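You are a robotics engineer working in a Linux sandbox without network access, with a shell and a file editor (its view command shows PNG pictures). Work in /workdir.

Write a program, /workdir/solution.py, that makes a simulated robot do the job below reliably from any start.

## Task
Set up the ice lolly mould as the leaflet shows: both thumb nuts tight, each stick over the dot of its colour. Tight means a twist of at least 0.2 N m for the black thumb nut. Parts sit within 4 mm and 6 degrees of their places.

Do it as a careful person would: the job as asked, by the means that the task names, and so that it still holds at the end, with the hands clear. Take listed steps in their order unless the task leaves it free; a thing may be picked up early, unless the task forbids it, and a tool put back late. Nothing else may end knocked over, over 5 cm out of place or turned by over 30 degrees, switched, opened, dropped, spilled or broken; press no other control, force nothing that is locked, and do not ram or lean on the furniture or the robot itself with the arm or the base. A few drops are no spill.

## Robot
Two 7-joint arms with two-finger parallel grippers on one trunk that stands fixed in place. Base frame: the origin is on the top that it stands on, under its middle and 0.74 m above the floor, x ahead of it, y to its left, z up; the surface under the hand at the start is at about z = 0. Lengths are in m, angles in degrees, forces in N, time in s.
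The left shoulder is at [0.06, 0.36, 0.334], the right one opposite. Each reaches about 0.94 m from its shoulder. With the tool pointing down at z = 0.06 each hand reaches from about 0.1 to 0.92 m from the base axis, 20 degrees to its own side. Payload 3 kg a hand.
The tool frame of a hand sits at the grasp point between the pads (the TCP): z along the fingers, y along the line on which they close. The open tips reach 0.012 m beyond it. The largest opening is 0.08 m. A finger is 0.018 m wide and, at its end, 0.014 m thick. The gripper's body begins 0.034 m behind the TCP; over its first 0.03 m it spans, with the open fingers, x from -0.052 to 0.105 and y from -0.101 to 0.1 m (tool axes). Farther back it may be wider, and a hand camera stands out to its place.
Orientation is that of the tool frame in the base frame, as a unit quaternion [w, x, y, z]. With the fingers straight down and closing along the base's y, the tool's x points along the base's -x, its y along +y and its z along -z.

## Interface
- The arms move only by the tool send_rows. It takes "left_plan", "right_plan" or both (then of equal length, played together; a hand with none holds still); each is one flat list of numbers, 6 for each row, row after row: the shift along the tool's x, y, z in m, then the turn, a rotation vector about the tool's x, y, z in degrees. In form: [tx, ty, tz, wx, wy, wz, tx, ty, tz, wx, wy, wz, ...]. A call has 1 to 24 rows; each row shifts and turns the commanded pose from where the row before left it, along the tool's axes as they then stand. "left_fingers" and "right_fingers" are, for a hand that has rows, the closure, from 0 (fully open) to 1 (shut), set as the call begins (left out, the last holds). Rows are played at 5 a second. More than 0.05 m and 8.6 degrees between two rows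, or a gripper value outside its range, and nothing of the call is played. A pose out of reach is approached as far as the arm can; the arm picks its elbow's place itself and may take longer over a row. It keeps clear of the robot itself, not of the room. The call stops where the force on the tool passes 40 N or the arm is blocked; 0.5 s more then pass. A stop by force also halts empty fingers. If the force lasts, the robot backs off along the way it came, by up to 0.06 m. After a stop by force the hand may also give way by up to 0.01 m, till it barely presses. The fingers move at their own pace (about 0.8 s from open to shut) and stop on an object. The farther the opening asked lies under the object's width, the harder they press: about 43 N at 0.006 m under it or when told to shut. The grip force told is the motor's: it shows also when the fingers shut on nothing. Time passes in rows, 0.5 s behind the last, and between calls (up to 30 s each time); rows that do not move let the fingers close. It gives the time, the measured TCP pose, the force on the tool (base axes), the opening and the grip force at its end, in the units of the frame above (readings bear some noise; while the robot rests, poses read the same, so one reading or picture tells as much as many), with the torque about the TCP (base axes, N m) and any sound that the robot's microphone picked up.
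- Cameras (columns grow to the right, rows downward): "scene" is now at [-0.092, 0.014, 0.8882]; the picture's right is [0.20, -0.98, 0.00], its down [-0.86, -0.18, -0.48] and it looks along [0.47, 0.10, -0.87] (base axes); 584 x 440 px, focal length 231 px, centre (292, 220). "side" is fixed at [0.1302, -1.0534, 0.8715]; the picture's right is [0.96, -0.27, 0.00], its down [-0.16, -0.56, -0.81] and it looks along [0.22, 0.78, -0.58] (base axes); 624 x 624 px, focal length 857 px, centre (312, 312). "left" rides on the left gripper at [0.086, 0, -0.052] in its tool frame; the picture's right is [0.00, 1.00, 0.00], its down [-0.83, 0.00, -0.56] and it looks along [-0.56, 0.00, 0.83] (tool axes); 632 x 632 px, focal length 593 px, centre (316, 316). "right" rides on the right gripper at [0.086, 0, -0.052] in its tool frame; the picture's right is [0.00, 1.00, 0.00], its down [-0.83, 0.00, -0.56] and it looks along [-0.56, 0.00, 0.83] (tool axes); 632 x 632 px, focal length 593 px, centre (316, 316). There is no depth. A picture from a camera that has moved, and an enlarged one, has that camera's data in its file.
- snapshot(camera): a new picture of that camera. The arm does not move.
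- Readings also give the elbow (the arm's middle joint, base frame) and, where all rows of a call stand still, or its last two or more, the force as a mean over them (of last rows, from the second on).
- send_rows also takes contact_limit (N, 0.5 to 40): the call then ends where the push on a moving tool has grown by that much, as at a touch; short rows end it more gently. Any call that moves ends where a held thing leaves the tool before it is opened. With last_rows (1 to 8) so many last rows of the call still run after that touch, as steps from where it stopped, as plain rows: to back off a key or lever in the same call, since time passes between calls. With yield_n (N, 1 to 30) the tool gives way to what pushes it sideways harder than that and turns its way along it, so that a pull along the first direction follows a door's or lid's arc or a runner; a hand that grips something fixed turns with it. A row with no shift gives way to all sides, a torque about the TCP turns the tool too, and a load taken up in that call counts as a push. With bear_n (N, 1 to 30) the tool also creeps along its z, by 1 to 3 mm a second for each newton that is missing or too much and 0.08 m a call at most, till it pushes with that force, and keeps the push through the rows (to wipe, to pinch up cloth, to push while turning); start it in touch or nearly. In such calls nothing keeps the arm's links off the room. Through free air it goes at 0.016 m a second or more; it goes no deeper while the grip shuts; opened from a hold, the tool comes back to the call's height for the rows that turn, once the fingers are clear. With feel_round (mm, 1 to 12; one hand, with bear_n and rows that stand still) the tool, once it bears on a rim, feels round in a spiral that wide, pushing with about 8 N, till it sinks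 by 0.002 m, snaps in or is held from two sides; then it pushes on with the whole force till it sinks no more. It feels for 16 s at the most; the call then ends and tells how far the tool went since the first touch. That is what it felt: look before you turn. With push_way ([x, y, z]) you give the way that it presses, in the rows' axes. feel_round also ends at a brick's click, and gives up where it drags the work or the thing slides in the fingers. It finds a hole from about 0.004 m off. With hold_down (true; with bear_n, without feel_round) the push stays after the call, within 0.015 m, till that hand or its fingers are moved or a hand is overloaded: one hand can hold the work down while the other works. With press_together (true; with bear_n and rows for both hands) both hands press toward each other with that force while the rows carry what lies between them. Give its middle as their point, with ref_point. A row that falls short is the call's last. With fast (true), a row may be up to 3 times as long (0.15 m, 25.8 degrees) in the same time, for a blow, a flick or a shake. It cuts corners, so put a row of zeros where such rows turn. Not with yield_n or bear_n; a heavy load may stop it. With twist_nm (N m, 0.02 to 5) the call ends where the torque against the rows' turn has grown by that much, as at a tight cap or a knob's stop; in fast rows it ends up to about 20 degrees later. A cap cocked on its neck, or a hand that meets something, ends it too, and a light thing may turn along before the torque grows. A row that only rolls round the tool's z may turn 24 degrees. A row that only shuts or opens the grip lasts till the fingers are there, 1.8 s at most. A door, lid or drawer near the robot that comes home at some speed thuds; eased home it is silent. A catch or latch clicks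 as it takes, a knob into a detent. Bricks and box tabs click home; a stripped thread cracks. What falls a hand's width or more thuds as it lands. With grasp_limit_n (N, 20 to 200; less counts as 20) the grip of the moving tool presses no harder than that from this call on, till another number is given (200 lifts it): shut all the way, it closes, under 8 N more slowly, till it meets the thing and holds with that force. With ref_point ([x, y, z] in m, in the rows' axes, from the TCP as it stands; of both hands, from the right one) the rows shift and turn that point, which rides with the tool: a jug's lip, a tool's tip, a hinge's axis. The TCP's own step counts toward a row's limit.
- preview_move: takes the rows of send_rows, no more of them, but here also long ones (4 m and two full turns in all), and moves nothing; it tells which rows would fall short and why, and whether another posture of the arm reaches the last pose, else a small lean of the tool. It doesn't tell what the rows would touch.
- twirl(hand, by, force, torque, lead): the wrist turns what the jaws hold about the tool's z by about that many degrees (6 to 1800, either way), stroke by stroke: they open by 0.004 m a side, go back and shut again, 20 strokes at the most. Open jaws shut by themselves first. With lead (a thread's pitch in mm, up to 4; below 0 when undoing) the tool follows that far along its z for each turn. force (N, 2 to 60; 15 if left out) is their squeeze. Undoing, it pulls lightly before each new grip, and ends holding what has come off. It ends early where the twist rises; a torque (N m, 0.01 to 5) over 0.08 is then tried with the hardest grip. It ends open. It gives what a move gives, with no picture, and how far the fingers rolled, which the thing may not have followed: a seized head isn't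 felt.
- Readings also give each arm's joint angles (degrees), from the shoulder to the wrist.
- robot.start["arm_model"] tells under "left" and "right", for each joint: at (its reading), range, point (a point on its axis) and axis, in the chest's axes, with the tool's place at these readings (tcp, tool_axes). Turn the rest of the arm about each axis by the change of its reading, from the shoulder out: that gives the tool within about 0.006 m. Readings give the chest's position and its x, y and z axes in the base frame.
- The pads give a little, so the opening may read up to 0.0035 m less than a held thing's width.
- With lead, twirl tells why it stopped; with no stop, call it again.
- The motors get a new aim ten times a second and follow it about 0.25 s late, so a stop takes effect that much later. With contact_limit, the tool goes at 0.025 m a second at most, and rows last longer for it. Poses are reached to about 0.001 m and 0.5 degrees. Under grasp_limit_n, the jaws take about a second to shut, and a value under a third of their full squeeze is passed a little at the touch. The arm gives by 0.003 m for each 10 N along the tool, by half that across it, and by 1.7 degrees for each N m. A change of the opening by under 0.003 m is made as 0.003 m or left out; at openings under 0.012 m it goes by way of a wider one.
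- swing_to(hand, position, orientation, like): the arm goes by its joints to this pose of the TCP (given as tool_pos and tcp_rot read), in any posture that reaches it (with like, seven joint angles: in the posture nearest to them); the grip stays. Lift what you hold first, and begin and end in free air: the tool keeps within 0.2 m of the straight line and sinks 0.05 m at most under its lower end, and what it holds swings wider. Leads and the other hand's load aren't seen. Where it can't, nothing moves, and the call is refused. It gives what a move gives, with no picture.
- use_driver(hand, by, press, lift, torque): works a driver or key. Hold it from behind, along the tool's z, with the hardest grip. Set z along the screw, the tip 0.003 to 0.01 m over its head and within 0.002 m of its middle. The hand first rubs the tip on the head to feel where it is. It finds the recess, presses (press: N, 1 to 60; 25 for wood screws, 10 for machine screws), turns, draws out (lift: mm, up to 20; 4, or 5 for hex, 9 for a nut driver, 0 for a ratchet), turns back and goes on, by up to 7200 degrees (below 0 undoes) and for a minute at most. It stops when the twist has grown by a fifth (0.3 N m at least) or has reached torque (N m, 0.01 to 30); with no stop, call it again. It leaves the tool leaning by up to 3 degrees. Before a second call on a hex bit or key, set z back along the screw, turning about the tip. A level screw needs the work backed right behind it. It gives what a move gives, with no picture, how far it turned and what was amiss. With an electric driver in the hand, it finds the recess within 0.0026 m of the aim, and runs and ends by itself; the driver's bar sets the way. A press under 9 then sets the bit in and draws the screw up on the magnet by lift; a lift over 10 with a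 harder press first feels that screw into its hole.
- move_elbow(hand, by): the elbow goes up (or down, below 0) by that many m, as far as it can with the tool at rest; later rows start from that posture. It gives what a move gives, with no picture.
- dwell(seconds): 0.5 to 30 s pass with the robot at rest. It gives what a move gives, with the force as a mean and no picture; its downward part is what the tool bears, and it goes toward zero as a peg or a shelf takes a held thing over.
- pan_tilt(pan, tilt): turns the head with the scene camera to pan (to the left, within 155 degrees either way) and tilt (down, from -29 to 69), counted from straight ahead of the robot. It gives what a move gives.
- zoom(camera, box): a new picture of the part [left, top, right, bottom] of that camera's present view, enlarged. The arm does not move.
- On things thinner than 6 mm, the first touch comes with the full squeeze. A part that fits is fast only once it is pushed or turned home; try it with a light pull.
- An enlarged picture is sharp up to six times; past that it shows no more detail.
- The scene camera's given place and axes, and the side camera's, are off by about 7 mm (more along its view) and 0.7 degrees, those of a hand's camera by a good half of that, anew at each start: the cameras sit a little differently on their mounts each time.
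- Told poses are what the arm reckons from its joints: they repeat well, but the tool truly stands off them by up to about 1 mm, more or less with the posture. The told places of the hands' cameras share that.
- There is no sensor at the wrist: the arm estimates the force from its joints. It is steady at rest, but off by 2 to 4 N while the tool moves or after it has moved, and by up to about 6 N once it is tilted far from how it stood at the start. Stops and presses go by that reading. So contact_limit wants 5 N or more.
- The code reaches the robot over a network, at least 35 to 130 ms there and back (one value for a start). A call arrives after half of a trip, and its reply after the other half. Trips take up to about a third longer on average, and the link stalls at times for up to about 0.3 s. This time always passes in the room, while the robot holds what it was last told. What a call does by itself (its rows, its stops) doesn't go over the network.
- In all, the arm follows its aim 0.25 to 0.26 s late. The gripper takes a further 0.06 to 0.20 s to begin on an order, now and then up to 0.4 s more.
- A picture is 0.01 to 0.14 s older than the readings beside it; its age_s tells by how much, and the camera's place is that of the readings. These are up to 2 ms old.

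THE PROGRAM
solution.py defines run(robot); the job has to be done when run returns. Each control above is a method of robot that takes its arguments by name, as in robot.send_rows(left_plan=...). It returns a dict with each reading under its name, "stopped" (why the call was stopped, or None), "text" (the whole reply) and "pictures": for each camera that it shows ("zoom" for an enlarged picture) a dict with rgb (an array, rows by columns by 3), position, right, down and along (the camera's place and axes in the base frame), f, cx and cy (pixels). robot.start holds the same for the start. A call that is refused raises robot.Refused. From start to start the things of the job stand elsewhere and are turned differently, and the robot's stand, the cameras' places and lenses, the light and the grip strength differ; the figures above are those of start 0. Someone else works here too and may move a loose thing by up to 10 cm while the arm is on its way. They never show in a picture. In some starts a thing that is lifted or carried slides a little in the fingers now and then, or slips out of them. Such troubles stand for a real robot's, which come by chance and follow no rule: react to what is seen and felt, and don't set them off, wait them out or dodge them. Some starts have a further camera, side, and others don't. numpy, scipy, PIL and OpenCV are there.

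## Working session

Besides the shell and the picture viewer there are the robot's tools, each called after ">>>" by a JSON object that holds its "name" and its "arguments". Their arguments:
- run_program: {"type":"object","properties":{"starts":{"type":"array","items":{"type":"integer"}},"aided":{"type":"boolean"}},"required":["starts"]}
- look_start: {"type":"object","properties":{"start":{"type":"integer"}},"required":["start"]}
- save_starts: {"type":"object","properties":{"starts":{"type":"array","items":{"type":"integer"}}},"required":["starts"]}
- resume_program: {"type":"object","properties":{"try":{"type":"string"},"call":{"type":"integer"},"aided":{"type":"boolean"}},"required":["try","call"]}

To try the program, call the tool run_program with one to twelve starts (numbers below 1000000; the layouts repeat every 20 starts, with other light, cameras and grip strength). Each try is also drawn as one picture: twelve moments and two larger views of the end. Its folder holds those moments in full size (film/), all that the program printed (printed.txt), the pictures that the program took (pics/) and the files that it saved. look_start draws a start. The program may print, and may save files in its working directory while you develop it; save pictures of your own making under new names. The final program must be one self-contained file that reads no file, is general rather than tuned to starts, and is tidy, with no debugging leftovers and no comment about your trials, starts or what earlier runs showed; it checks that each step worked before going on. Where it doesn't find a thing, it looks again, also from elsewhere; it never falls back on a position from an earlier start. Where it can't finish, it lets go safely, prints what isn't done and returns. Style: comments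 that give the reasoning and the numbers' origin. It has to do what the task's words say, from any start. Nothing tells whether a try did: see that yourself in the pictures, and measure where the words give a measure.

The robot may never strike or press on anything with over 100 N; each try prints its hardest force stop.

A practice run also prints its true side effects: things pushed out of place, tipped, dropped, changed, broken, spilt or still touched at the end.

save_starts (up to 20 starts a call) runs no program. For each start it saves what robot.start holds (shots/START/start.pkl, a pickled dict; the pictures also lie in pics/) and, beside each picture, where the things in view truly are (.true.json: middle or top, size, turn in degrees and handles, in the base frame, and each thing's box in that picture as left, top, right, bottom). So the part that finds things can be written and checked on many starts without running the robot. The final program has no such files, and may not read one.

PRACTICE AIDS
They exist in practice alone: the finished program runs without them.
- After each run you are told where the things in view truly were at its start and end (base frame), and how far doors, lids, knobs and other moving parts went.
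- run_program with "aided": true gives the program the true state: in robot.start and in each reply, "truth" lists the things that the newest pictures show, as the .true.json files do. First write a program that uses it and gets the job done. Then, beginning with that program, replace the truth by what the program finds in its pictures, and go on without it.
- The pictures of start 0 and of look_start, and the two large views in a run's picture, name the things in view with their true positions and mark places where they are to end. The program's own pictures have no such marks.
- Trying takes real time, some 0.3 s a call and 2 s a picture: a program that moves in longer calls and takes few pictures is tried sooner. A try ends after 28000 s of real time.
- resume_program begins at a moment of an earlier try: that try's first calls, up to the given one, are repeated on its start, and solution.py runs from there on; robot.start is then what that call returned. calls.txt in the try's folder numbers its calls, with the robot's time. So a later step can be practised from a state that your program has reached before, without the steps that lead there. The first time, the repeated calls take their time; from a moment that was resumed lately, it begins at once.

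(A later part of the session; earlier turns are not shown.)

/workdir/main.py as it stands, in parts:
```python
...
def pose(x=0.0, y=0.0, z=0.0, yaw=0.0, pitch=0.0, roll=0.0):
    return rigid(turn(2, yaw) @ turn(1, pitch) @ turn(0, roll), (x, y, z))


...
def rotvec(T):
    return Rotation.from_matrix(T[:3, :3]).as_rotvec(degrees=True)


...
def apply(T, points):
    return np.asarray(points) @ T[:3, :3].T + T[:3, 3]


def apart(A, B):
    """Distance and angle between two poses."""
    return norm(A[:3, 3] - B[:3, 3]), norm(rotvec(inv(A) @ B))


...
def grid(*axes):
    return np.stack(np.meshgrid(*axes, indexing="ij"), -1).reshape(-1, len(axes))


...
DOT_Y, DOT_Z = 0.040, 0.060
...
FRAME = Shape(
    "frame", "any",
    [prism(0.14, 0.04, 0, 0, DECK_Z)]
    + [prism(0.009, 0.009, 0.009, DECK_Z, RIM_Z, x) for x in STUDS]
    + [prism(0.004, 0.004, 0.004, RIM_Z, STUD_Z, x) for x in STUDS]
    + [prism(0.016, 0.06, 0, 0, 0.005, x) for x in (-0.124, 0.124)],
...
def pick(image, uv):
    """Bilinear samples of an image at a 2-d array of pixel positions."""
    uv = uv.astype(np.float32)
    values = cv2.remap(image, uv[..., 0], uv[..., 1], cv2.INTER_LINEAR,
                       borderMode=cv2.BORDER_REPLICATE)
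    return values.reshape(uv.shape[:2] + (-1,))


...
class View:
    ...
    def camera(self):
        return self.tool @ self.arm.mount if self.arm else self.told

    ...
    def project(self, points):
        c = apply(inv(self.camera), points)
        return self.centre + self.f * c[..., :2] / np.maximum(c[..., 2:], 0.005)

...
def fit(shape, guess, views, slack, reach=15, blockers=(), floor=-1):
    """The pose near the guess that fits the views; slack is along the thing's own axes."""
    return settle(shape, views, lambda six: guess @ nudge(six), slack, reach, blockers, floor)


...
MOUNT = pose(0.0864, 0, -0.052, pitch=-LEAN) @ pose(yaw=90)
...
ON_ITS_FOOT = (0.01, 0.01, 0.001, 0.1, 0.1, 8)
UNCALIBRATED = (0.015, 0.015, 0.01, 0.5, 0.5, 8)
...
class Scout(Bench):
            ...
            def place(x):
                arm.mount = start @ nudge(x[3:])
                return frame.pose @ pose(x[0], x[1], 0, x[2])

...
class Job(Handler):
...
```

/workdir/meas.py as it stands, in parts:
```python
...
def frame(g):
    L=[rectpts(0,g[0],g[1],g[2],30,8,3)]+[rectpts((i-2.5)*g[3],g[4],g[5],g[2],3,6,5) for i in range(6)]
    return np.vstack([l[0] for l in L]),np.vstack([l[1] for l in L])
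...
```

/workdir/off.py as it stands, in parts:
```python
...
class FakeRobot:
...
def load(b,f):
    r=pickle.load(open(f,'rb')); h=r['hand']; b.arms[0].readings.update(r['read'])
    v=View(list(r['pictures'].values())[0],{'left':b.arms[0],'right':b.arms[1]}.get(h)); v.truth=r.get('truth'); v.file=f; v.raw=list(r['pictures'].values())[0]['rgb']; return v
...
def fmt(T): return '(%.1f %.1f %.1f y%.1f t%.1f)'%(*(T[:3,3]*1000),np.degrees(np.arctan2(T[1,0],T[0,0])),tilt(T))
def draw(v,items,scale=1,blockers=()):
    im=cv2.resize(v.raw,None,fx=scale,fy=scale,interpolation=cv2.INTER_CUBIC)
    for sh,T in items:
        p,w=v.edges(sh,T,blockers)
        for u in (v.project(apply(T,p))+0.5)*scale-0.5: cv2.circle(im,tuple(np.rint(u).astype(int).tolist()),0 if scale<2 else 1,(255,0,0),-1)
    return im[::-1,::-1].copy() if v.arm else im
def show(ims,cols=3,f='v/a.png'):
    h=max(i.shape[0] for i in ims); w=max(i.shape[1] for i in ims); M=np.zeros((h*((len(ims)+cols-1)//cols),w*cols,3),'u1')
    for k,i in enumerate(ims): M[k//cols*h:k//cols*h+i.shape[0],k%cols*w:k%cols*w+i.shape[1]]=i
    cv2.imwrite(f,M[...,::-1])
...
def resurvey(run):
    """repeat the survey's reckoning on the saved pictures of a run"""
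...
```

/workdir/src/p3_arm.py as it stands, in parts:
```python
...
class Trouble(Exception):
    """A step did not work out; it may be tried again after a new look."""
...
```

```bash
cd /workdir && export OMP_NUM_THREADS=1 && cat > t1.py <<'E'
from off import *
import os
ims=[]; D={}
for run in sorted(glob.glob('runs/01[67]_*')):
    if run.endswith('16'): continue
    def rd(b,W):
        rows=[]
        for v in W:
            for side in (-1,1):
                eye=apply(inv(b.frame.pose),v.camera[:3,3])
                if side*eye[1]<.06: continue
                P=grid(np.arange(-.11,.11,.001),[side*DOT_Y],np.arange(.075,.045,-.001)).reshape(220,-1,3).transpose(1,0,2)
                rows.append((side,eye,pick(v.rgb,v.project(apply(b.frame.pose,P)))))
        D[run]=rows; raise Trouble()
    Job.read_dots=rd
    try: resurvey(run)
    except Trouble: pass
    r=[x[2].astype('u1') for x in D[run]][:6]; ims+=r+[r[0]*0]*(6-len(r)); print(run,[(s,e.round(2).tolist()[1:]) for s,e,_ in D[run]])
pickle.dump(D,open('v/dots.pkl','wb')); show(ims,6)
E
python3 t1.py
```

```text
runs/016_start0 [(-1, [-0.06, 0.32]), (1, [0.15, 0.31]), (-1, [-0.16, 0.32]), (-1, [-0.16, 0.31]), (1, [0.09, 0.35]), (-1, [-0.07, 0.31])]
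runs/016_start7 [(-1, [-0.07, 0.31]), (1, [0.16, 0.31]), (-1, [-0.15, 0.31]), (-1, [-0.16, 0.31]), (1, [0.16, 0.31]), (-1, [-0.07, 0.31])]
runs/017_start1 [(1, [0.09, 0.35]), (-1, [-0.17, 0.32]), (-1, [-0.16, 0.32]), (1, [0.09, 0.35]), (-1, [-0.07, 0.32])]
runs/017_start11 [(1, [0.17, 0.32]), (-1, [-0.15, 0.32]), (1, [0.17, 0.31]), (1, [0.08, 0.31]), (-1, [-0.15, 0.31])]
runs/017_start12 [(1, [0.1, 0.34]), (-1, [-0.16, 0.31]), (-1, [-0.16, 0.31]), (-1, [-0.07, 0.31]), (1, [0.09, 0.34]), (1, [0.07, 0.31])]
runs/017_start17 [(1, [0.14, 0.31]), (-1, [-0.17, 0.31]), (1, [0.1, 0.35]), (-1, [-0.17, 0.32])]
runs/017_start18 [(1, [0.17, 0.32]), (-1, [-0.1, 0.36]), (1, [0.07, 0.32]), (1, [0.06, 0.31]), (1, [0.16, 0.31]), (1, [0.07, 0.31]), (-1, [-0.09, 0.35])]
runs/017_start19 [(1, [0.08, 0.34]), (-1, [-0.07, 0.31]), (-1, [-0.16, 0.31]), (-1, [-0.07, 0.31]), (1, [0.1, 0.34]), (-1, [-0.07, 0.31]), (-1, [-0.16, 0.31])]
runs/017_start2 [(1, [0.15, 0.32]), (-1, [-0.06, 0.32]), (-1, [-0.16, 0.32]), (1, [0.15, 0.31]), (-1, [-0.07, 0.31]), (-1, [-0.14, 0.31])]
runs/017_start4 [(-1, [-0.17, 0.32]), (1, [0.1, 0.36]), (-1, [-0.16, 0.32]), (-1, [-0.07, 0.32]), (1, [0.08, 0.36])]
runs/017_start5 [(1, [0.09, 0.34]), (-1, [-0.06, 0.3]), (-1, [-0.16, 0.3]), (-1, [-0.07, 0.31]), (1, [0.09, 0.34]), (-1, [-0.16, 0.31])]
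runs/017_start6 [(1, [0.1, 0.35]), (-1, [-0.17, 0.32]), (-1, [-0.16, 0.31]), (-1, [-0.07, 0.31]), (1, [0.1, 0.35])]
runs/017_start9 [(1, [0.16, 0.31]), (-1, [-0.1, 0.34]), (1, [0.17, 0.31]), (1, [0.07, 0.31]), (-1, [-0.15, 0.31])]
```

View /workdir/v/a.png

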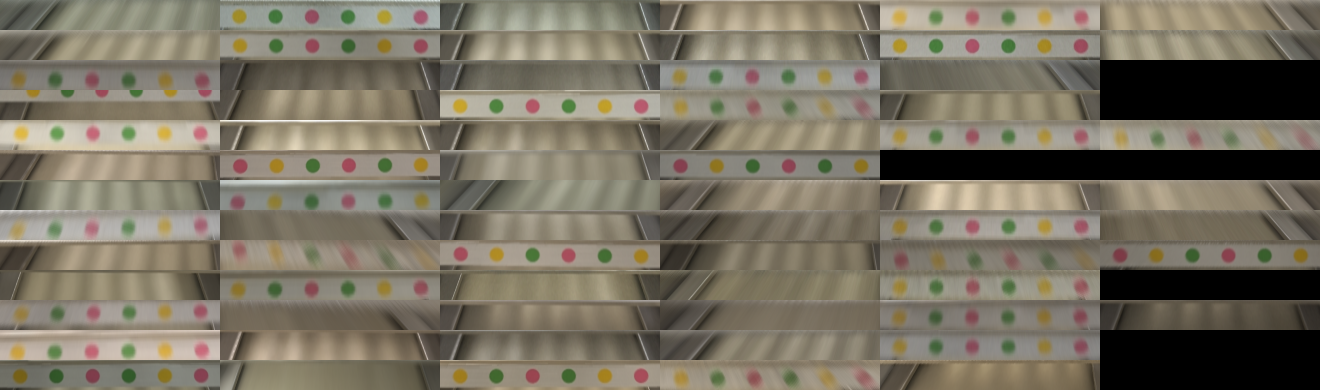

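```bash
cd /workdir && export OMP_NUM_THREADS=1 && cat > t1.py <<'E'
from off import *
for run in sorted(glob.glob('runs/01[67]_*')):
    last=None; out=[]
    for f in sorted(glob.glob(run+'/snap*')):
        r=pickle.load(open(f,'rb'))
        t=[t for t in r['truth'] or [] if t['name'].endswith('frame')]
        if t:
            p=np.r_[t[0]['centre'][:2],t[0]['yaw']/500]
            if last is None or norm(p-last)>.005: out.append((f.split('snap')[1][:-4],r['read']['time'],t[0]['centre'][:2],t[0]['yaw'])); last=p
    print(run,out)
E
python3 t1.py; ./ln 017_start11 20 50
```

```text
runs/016_start0 [('0005_survey', 8.0, [0.291, 0.13], -90.0)]
runs/016_start7 [('0005_survey', 8.3, [0.297, 0.0], -93.0)]
runs/017_start1 [('0006_survey', 9.3, [0.281, -0.211], -88.0)]
runs/017_start11 [('0006_survey', 8.6, [0.262, -0.105], -149.0)]
runs/017_start12 [('0006_survey', 8.3, [0.347, 0.206], -90.0)]
runs/017_start16 []
runs/017_start17 [('0006_survey', 8.5, [0.31, 0.219], 0.0)]
runs/017_start18 [('0006_survey', 9.5, [0.16, -0.134], 3.0)]
runs/017_start19 [('0006_survey', 8.4, [0.272, 0.221], -143.0)]
runs/017_start2 [('0006_survey', 9.1, [0.315, 0.151], 5.0)]
runs/017_start4 [('0006_survey', 9.3, [0.254, -0.137], -7.0), ('0297_twirl', 593.2, [0.254, -0.133], -9.0)]
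runs/017_start5 [('0006_survey', 8.8, [0.201, 0.149], -172.0)]
runs/017_start6 [('0006_survey', 9.2, [0.35, 0.23], -90.0), ('0340_twirl', 687.6, [0.346, 0.238], -88.0)]
runs/017_start9 [('0006_survey', 9.8, [0.268, -0.126], -179.0), ('0291_twirl', 575.6, [0.267, -0.122], 179.0)]
#20 26.6 swing_to r  p[0.3919 -0.3696 0.5281] F[-1.7 -1.9 1.1] g0.08/0.1 q[-3 -16 2 105 -1 125 -2]
#21 27.4 rows r  p[0.3919 -0.3696 0.528] F[-1.7 -2.2 1.5] g0.08/0.1 q[-4 -16 2 105 -1 125 -2]
#23 29.9 swing_to r  p[0.3922 -0.1211 0.5283] F[-0.1 -0.1 -0.7] g0.08/0.1 q[19 -6 7 96 17 121 31]
#24 31.4 rows r  p[0.3921 -0.1199 0.5282] F[-0.5 -0.6 -0.8] g0.08/0.0 q[19 -6 7 96 17 121 31]
#26 39.0 swing_to r  p[0.2277 -0.0238 0.2628] F[-0.5 0.3 -0.4] g0.08/0.1 q[27 -31 37 154 23 53 105]
#27 39.7 rows r  p[0.2278 -0.0237 0.2629] F[-0.3 0.2 -0.4] g0.08/0.0 q[27 -31 37 154 23 53 104]
#29 42.6 swing_to r  p[0.2457 -0.1028 0.2764] F[-2.4 0.6 -1.4] g0.08/0.0 q[52 -29 -1 154 5 69 18]
#30 43.4 rows r  p[0.2457 -0.1028 0.2764] F[-2.2 0.5 -1.3] g0.08/0.0 q[52 -29 -1 154 5 69 18]
#32 46.6 swing_to r  p[0.3074 -0.1547 0.2633] F[-1.1 1.1 1.1] g0.08/0.0 q[40 -36 -1 164 0 53 -82]
#33 47.4 rows r  p[0.3074 -0.1547 0.2632] F[-1.1 1.0 1.1] g0.08/0.1 q[40 -36 -1 164 0 53 -81]
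#35 50.1 swing_to r  p[0.3337 -0.0499 0.2623] F[-0.9 0.2 1.9] g0.08/0.0 q[50 -18 -1 149 0 49 -162]
#36 50.9 rows r  p[0.3337 -0.05 0.2624] F[-0.9 0.1 1.8] g0.08/0.1 q[50 -18 -1 149 0 49 -162]
#38 54.0 swing_to r  p[0.4991 -0.4048 0.3448] F[-1.5 1.5 -0.4] g0.08/0.1 q[-4 -19 -2 137 0 62 -81]
#39 56.7 swing_to r  p[0.2839 -0.7496 0.4325] F[1.9 2.6 -0.1] g0.08/0.0 q[-59 -20 -1 125 0 75 0]
#40 59.9 swing_to l  p[0.541 0.3734 0.3482] F[1.0 1.4 -0.8] g0.08/0.0 q[-2 -12 1 130 0 62 -46]
#41 62.2 swing_to l  p[0.3285 -0.0541 0.2635] F[0.4 2.0 -1.4] g0.08/0.1 q[53 -4 4 134 0 50 -92]
#42 63.0 rows l  p[0.329 -0.0536 0.2635] F[0.5 2.0 -1.4] g0.08/0.1 q[53 -4 4 134 0 50 -92]
#44 66.2 swing_to l  p[0.2241 -0.0273 0.2627] F[0.5 0.5 -0.9] g0.08/0.0 q[65 -16 2 148 1 49 8]
#45 67.0 rows l  p[0.2241 -0.0274 0.2626] F[0.6 0.4 -0.9] g0.08/0.1 q[65 -16 2 148 1 49 8]
#47 69.6 swing_to l  p[0.1875 -0.1017 0.2626] F[0.7 1.1 -0.8] g0.08/0.0 q[67 -7 7 137 1 50 80]
#48 70.3 rows l  p[0.1875 -0.1015 0.2626] F[0.8 1.1 -0.8] g0.08/0.0 q[67 -7 7 137 1 50 80]
#50 77.2 swing_to l  p[0.3033 -0.1583 0.2627] F[-0.4 1.7 -0.1] g0.08/0.0 q[70 8 -5 118 1 53 -174]
```

```bash
cd /workdir && export OMP_NUM_THREADS=1 && cat > t1.py <<'E'
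from off import *
b=Job(FakeRobot('runs/017_start11'))
show([draw(load(b,glob.glob(f'runs/017_start11/snap{n:04d}*')[0]),[]) for n in (28,34)],2)
E
python3 t1.py
```

```text
(no output)
```

View /workdir/v/a.png

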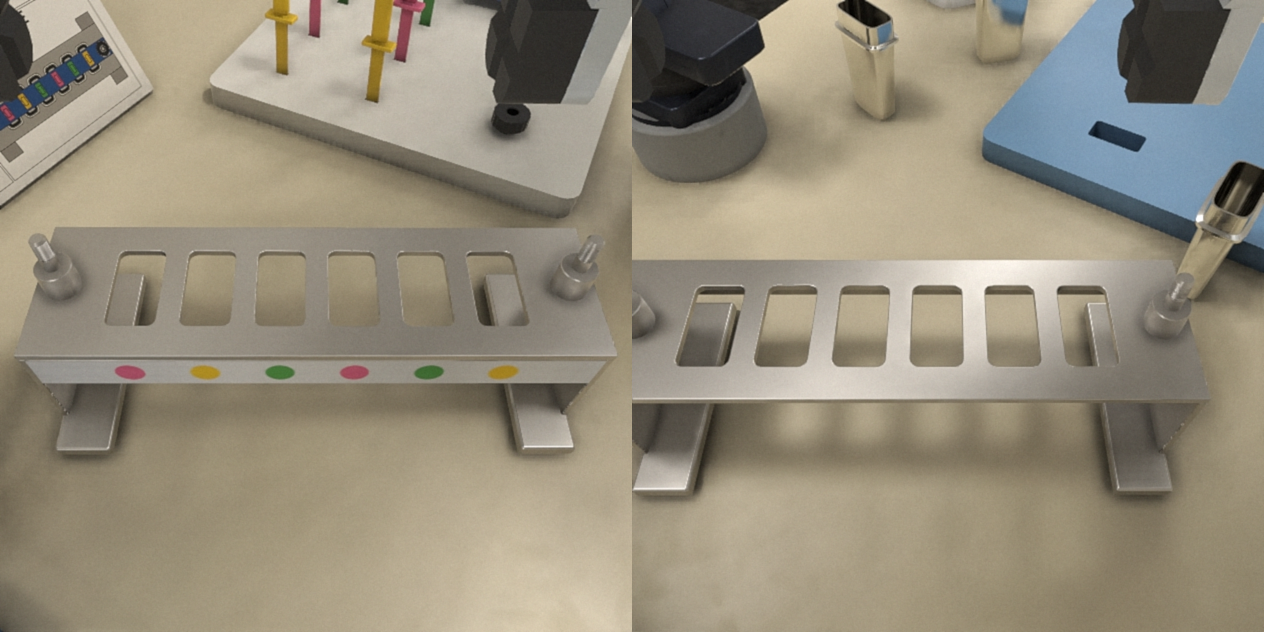

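```bash
cd /workdir && export OMP_NUM_THREADS=1 && cat > t1.py <<'E'
from off import *
D=pickle.load(open('v/dots.pkl','rb')); ims=[]
for k in ('runs/017_start11','runs/017_start18'):
    r=[cv2.resize(x[2].astype('u1'),None,fx=2,fy=2) for x in D[k]]; ims+=r+[r[0]*0]*(8-len(r))
show([np.pad(i,((4,4),(4,4),(0,0))) for i in ims],2)
E
python3 t1.py
```

```text
(no output)
```

View /workdir/v/a.png

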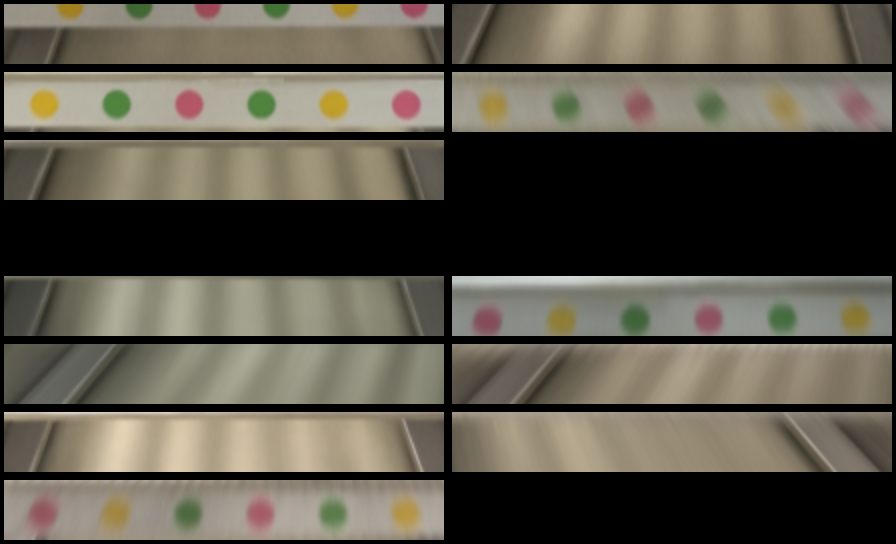

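```bash
cd /workdir && export OMP_NUM_THREADS=1 && cat > t1.py <<'E'
from off import *
for run in sorted(glob.glob('runs/01[67]_*')):
    if run.endswith('16'): continue
    def rd(b,W):
        for a in b.arms:
            d=inv(MOUNT)@a.mount; F=[fit(FRAME,b.frame.pose,[v],ON_ITS_FOOT,40) for v in W if v.arm is a]
            print(run[5:],a.side[0],(d[:3,3]*1000).round(1),rotvec(d).round(1),[(round(1000*float(apart(w,b.frame.pose)[0]),1),round(float(s),2)) for w,s in F])
        raise Trouble()
    Job.read_dots=rd
    try: resurvey(run)
    except Trouble: pass
E
python3 t1.py
```

```text
016_start0 l [1.2 2.2 3. ] [ 0.1 -0.2 -0.2] [(0.1, 0.98), (0.2, 0.99), (0.1, 0.99), (0.2, 0.99)]
016_start0 r [-5.2  0.3 -0.5] [-0.2 -0.1  0. ] [(0.9, 0.99), (0.9, 0.99), (1.2, 0.99), (0.8, 0.98)]
016_start7 l [0.2 2.5 2.3] [-0.  -0.4  0.1] [(0.3, 0.98), (0.3, 0.99), (0.4, 0.98), (0.1, 0.99)]
016_start7 r [ 2.4 -0.   9.9] [ 0.1  0.2 -0.1] [(0.4, 0.99), (0.1, 0.96), (0.3, 0.99), (0.2, 0.98)]
017_start1 l [-2.1  3.3 -4. ] [-0.3 -0.   0.1] [(0.2, 0.98), (0.2, 0.99), (0.3, 0.99), (0.4, 0.98)]
017_start1 r [-2.4  1.8 -2.8] [ 0.6 -0.5 -0. ] [(0.6, 0.98), (0.6, 0.95), (0.4, 0.98), (0.7, 0.98)]
017_start11 l [-0.5  3.8  4. ] [0.3 0.3 0. ] [(0.6, 1.0), (0.4, 0.97), (0.1, 0.98), (0.2, 0.98)]
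017_start11 r [-3.1  7.6  0.7] [ 1.1 -0.1  0. ] [(11.7, 0.87), (11.4, 0.95), (10.6, 0.93), (10.7, 0.94)]
017_start12 l [-1.6  1.5  5.6] [-0.3 -0.2  0.4] [(0.1, 0.98), (0.2, 0.99), (0.1, 0.98), (0.2, 0.99)]
017_start12 r [ 1.2 -3.6  3.3] [-0.1  0.4 -0.1] [(0.7, 0.99), (0.8, 0.98), (0.9, 1.0), (0.9, 0.98)]
017_start17 l [ 2.4 -3.1 -6.5] [0.2 0.2 0.1] [(0.3, 0.99), (0.3, 0.97), (0.6, 0.97), (0.2, 0.95)]
017_start17 r [ 0.7 -3.8  7.6] [-0.2 -0.   0.2] [(0.5, 0.99), (0.8, 0.99), (0.3, 0.98), (0.7, 0.99)]
017_start18 l [2.9 1.5 2.9] [-0.2 -0.2  0.2] [(0.3, 0.99), (0.1, 0.97), (0.1, 0.98), (0.2, 0.99)]
017_start18 r [ 1.6 -1.4 -8.8] [ 0.2 -0.1 -0.3] [(1.2, 0.96), (1.2, 0.98), (1.1, 0.98), (1.3, 0.99)]
017_start19 l [ 3.1 -2.7  3.7] [-0.3  0.3 -0.3] [(0.3, 0.99), (0.3, 0.99), (0.3, 0.99), (0.3, 0.99)]
017_start19 r [5.1 2.2 4.5] [ 0.2 -0.2  0.1] [(0.4, 0.98), (0.3, 0.97), (0.1, 0.99), (0.5, 0.99)]
017_start2 l [-3.5 -0.1  4.2] [ 0.4 -0.3  0.3] [(0.5, 1.0), (0.4, 0.98), (0.9, 0.99), (0.3, 0.96)]
017_start2 r [ 1.4  2.6 -1.8] [0.2 0.2 0.1] [(0.7, 0.99), (0.6, 0.98), (0.4, 0.98), (0.6, 1.0)]
017_start4 l [-1.1  3.9 -5.5] [-0.2 -0.2  0.1] [(0.3, 0.98), (0.3, 0.98), (0.2, 0.96), (0.2, 0.99)]
017_start4 r [ -0.7   0.9 -10.4] [ 0.3 -0.1  0.1] [(0.8, 0.96), (0.6, 0.97), (0.8, 0.98), (0.6, 1.0)]
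017_start5 l [-2.3  0.7  4.5] [-0.4 -0.1  0.1] [(0.4, 0.96), (0.7, 0.97), (1.1, 0.97), (0.8, 0.93)]
017_start5 r [ 2.4 -3.6 10.9] [-0.6  0.   0.1] [(0.9, 0.94), (0.9, 0.99), (0.8, 0.98), (0.5, 0.99)]
017_start6 l [ 1.9 -2.3  2.9] [-0.1  0.2 -0.2] [(0.0, 0.99), (0.2, 0.99), (0.1, 0.97), (0.1, 0.99)]
017_start6 r [-1.8 -0.3 -3.3] [-0.   0.1  0.1] [(1.2, 0.99), (1.0, 0.99), (0.9, 0.99), (0.9, 0.98)]
017_start9 l [ 1.4 -2.4  0.4] [ 0.   0.  -0.1] [(0.5, 0.99), (0.3, 0.97), (0.2, 0.96), (0.1, 0.99)]
017_start9 r [-1.7 -0.8  5.4] [ 0.2 -0.1  0. ] [(0.4, 0.97), (0.1, 0.98), (0.1, 0.99), (0.4, 1.0)]
```

```bash
cd /workdir && export OMP_NUM_THREADS=1 && cat > t1.py <<'E'
from off import *
s0=main.settle
def st(shape,views,place,slack,reach,*a):
    p=place(np.zeros(len(slack))); r=s0(shape,views,place,slack,R if len(slack)==9 else reach,*a)
    if shape is FRAME: print(len(slack),fmt(p),fmt(r[0]),round(r[1],2))
    return r
main.settle=st
for R in (25,40):
    try: resurvey('runs/017_start11')
    except Trouble: pass
E
python3 t1.py
```

```text
6 (297.1 423.6 0.0 y0.0 t0.0) (294.1 424.4 0.8 y0.1 t0.5) 0.31
6 (346.7 328.6 0.0 y2.0 t0.0) (345.7 325.6 0.7 y1.4 t0.1) 0.22
6 (260.1 -108.4 0.0 y32.0 t0.0) (260.3 -106.9 4.5 y31.4 t0.1) 1.0
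6 (384.0 -790.0 0.0 y0.0 t0.0) (387.2 -792.6 -10.4 y-0.1 t0.1) 0.39
6 (206.6 -125.4 0.0 y30.0 t0.0) (206.1 -127.4 1.6 y31.5 t0.1) 0.64
6 (267.2 -90.0 0.0 y32.0 t0.0) (267.5 -89.6 -1.3 y31.2 t0.1) 0.98
9 (267.5 -89.6 0.0 y31.2 t0.0) (263.9 -93.4 0.0 y31.2 t0.0) 0.58
9 (263.9 -93.4 0.0 y31.2 t0.0) (263.8 -93.5 0.0 y31.2 t0.0) 0.58
9 (263.8 -93.5 0.0 y31.2 t0.0) (262.4 -101.4 0.0 y32.4 t0.0) 0.57
9 (262.4 -101.4 0.0 y32.4 t0.0) (261.6 -104.5 0.0 y31.3 t0.0) 0.98
6 (297.1 423.6 0.0 y0.0 t0.0) (294.1 424.4 0.8 y0.1 t0.5) 0.31
6 (346.7 328.6 0.0 y2.0 t0.0) (345.7 325.6 0.7 y1.4 t0.1) 0.22
6 (260.1 -108.4 0.0 y32.0 t0.0) (260.3 -106.9 4.5 y31.4 t0.1) 1.0
6 (384.0 -790.0 0.0 y0.0 t0.0) (387.2 -792.6 -10.4 y-0.1 t0.1) 0.39
6 (206.6 -125.4 0.0 y30.0 t0.0) (206.1 -127.4 1.6 y31.5 t0.1) 0.64
6 (267.2 -90.0 0.0 y32.0 t0.0) (267.5 -89.6 -1.3 y31.2 t0.1) 0.98
9 (267.5 -89.6 0.0 y31.2 t0.0) (263.9 -93.4 0.0 y31.2 t0.0) 0.58
9 (263.9 -93.4 0.0 y31.2 t0.0) (263.8 -93.5 0.0 y31.2 t0.0) 0.58
9 (263.8 -93.5 0.0 y31.2 t0.0) (262.4 -101.4 0.0 y32.5 t0.0) 0.57
9 (262.4 -101.4 0.0 y32.5 t0.0) (261.6 -104.5 0.0 y31.3 t0.0) 0.98
```

```bash
cd /workdir && export OMP_NUM_THREADS=1 && cat > t1.py <<'E'
from off import *
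b=Job(FakeRobot('runs/017_start11'))
for n in (22,25,28,31,34,37):
    v=load(b,glob.glob(f'runs/017_start11/snap{n:04d}*')[0])
    for reach in (25,60):
        w,s=fit(FRAME,pose(.262,-.105,0,31.2),[v],UNCALIBRATED,reach); print(n,reach,fmt(w),round(s,2),(apply(inv(v.camera),w[:3,3])-apply(inv(v.camera),(.262,-.105,0)))*1000,(v.told-v.camera)[:3,3]*1000,v.f)
E
python3 t1.py; grep -n -E '^(see|base|PLAN)' runs/017_start11/log.txt | tail -12
```

```text
22 25 (267.3 -88.6 -0.2 y31.4 t0.2) 1.0 [16.365  5.298  0.152] [ 0.598 -0.268 -0.08 ] 593.3
22 60 (267.3 -88.6 -0.2 y31.4 t0.2) 1.0 [16.386  5.289  0.21 ] [ 0.598 -0.268 -0.08 ] 593.3
25 25 (267.5 -89.6 -1.3 y31.2 t0.1) 0.98 [15.397  5.478  1.288] [ 0.274 -0.214 -0.16 ] 593.3
25 60 (267.5 -89.6 -1.3 y31.2 t0.1) 0.98 [15.399  5.479  1.289] [ 0.274 -0.214 -0.16 ] 593.3
28 25 (275.0 -102.4 2.1 y31.5 t0.5) 0.94 [12.481  4.908  0.696] [ 0.318 -0.063 -0.304] 593.3
28 60 (275.0 -102.4 2.1 y31.5 t0.5) 0.94 [12.472  4.919  0.732] [ 0.318 -0.063 -0.304] 593.3
31 25 (260.4 -91.1 0.5 y31.4 t0.2) 0.99 [12.711  5.675  1.394] [ 0.382 -0.259 -0.091] 593.3
31 60 (260.4 -91.1 0.5 y31.4 t0.2) 0.99 [12.705  5.68   1.409] [ 0.382 -0.259 -0.091] 593.3
34 25 (249.2 -106.3 2.5 y31.4 t0.4) 0.97 [11.605  5.955  1.086] [ 0.238 -0.225 -0.39 ] 593.3
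34 60 (249.2 -106.3 2.5 y31.4 t0.4) 0.97 [11.605  5.953  1.081] [ 0.238 -0.225 -0.39 ] 593.3
37 25 (263.4 -117.1 1.8 y31.4 t0.4) 0.98 [11.148  5.182  1.303] [ 0.178 -0.08   0.06 ] 593.3
37 60 (263.4 -117.1 1.8 y31.4 t0.4) 0.98 [11.148  5.182  1.303] [ 0.178 -0.08   0.06 ] 593.3
96:see cup (379.5 75.3 82.0 y-2.6 t0.0) (377.3 68.5 82.1 y-3.1 t0.0) 0.64 True
100:see cup (377.3 68.5 82.1 y-3.1 t0.0) (377.3 64.9 82.7 y-3.1 t0.0) 0.97 True
109:base frame (261.6 -104.5 0.0 y31.3 t0.0) (260.9 -104.4 -0.9 y31.4 t0.0) 0.99
115:base frame (261.6 -104.5 0.0 y31.3 t0.0) (261.4 -104.5 0.2 y31.4 t0.0) 0.92
127:PLAN cup left 0.9 0.8 (0.0 0.0 2.4 y-0.0 t170.0) 3 (381.6 423.7 81.9 y158.0 t0.0)
132:see cup (381.6 423.7 81.9 y158.0 t0.0) (381.8 422.9 82.3 y158.5 t0.0) 0.98 True
136:see cup (381.8 422.9 82.3 y158.5 t0.0) (382.2 423.0 82.7 y158.6 t0.0) 0.95 True
146:base frame (261.6 -104.5 0.0 y31.3 t0.0) (261.6 -104.8 -0.3 y31.3 t0.0) 0.98
152:base frame (261.6 -104.5 0.0 y31.3 t0.0) (261.8 -104.7 0.3 y31.4 t0.1) 0.99
164:PLAN cup right 3.2 0.0 (0.0 0.0 1.0 y-0.0 t180.0) 4 (92.5 102.3 81.9 y71.1 t0.0)
172:see cup (92.5 102.3 81.9 y71.1 t0.0) (98.1 93.0 83.1 y73.2 t0.0) 0.97 True
176:see cup (98.1 93.0 83.1 y73.2 t0.0) (97.5 92.3 86.0 y73.3 t0.1) 0.88 True
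```

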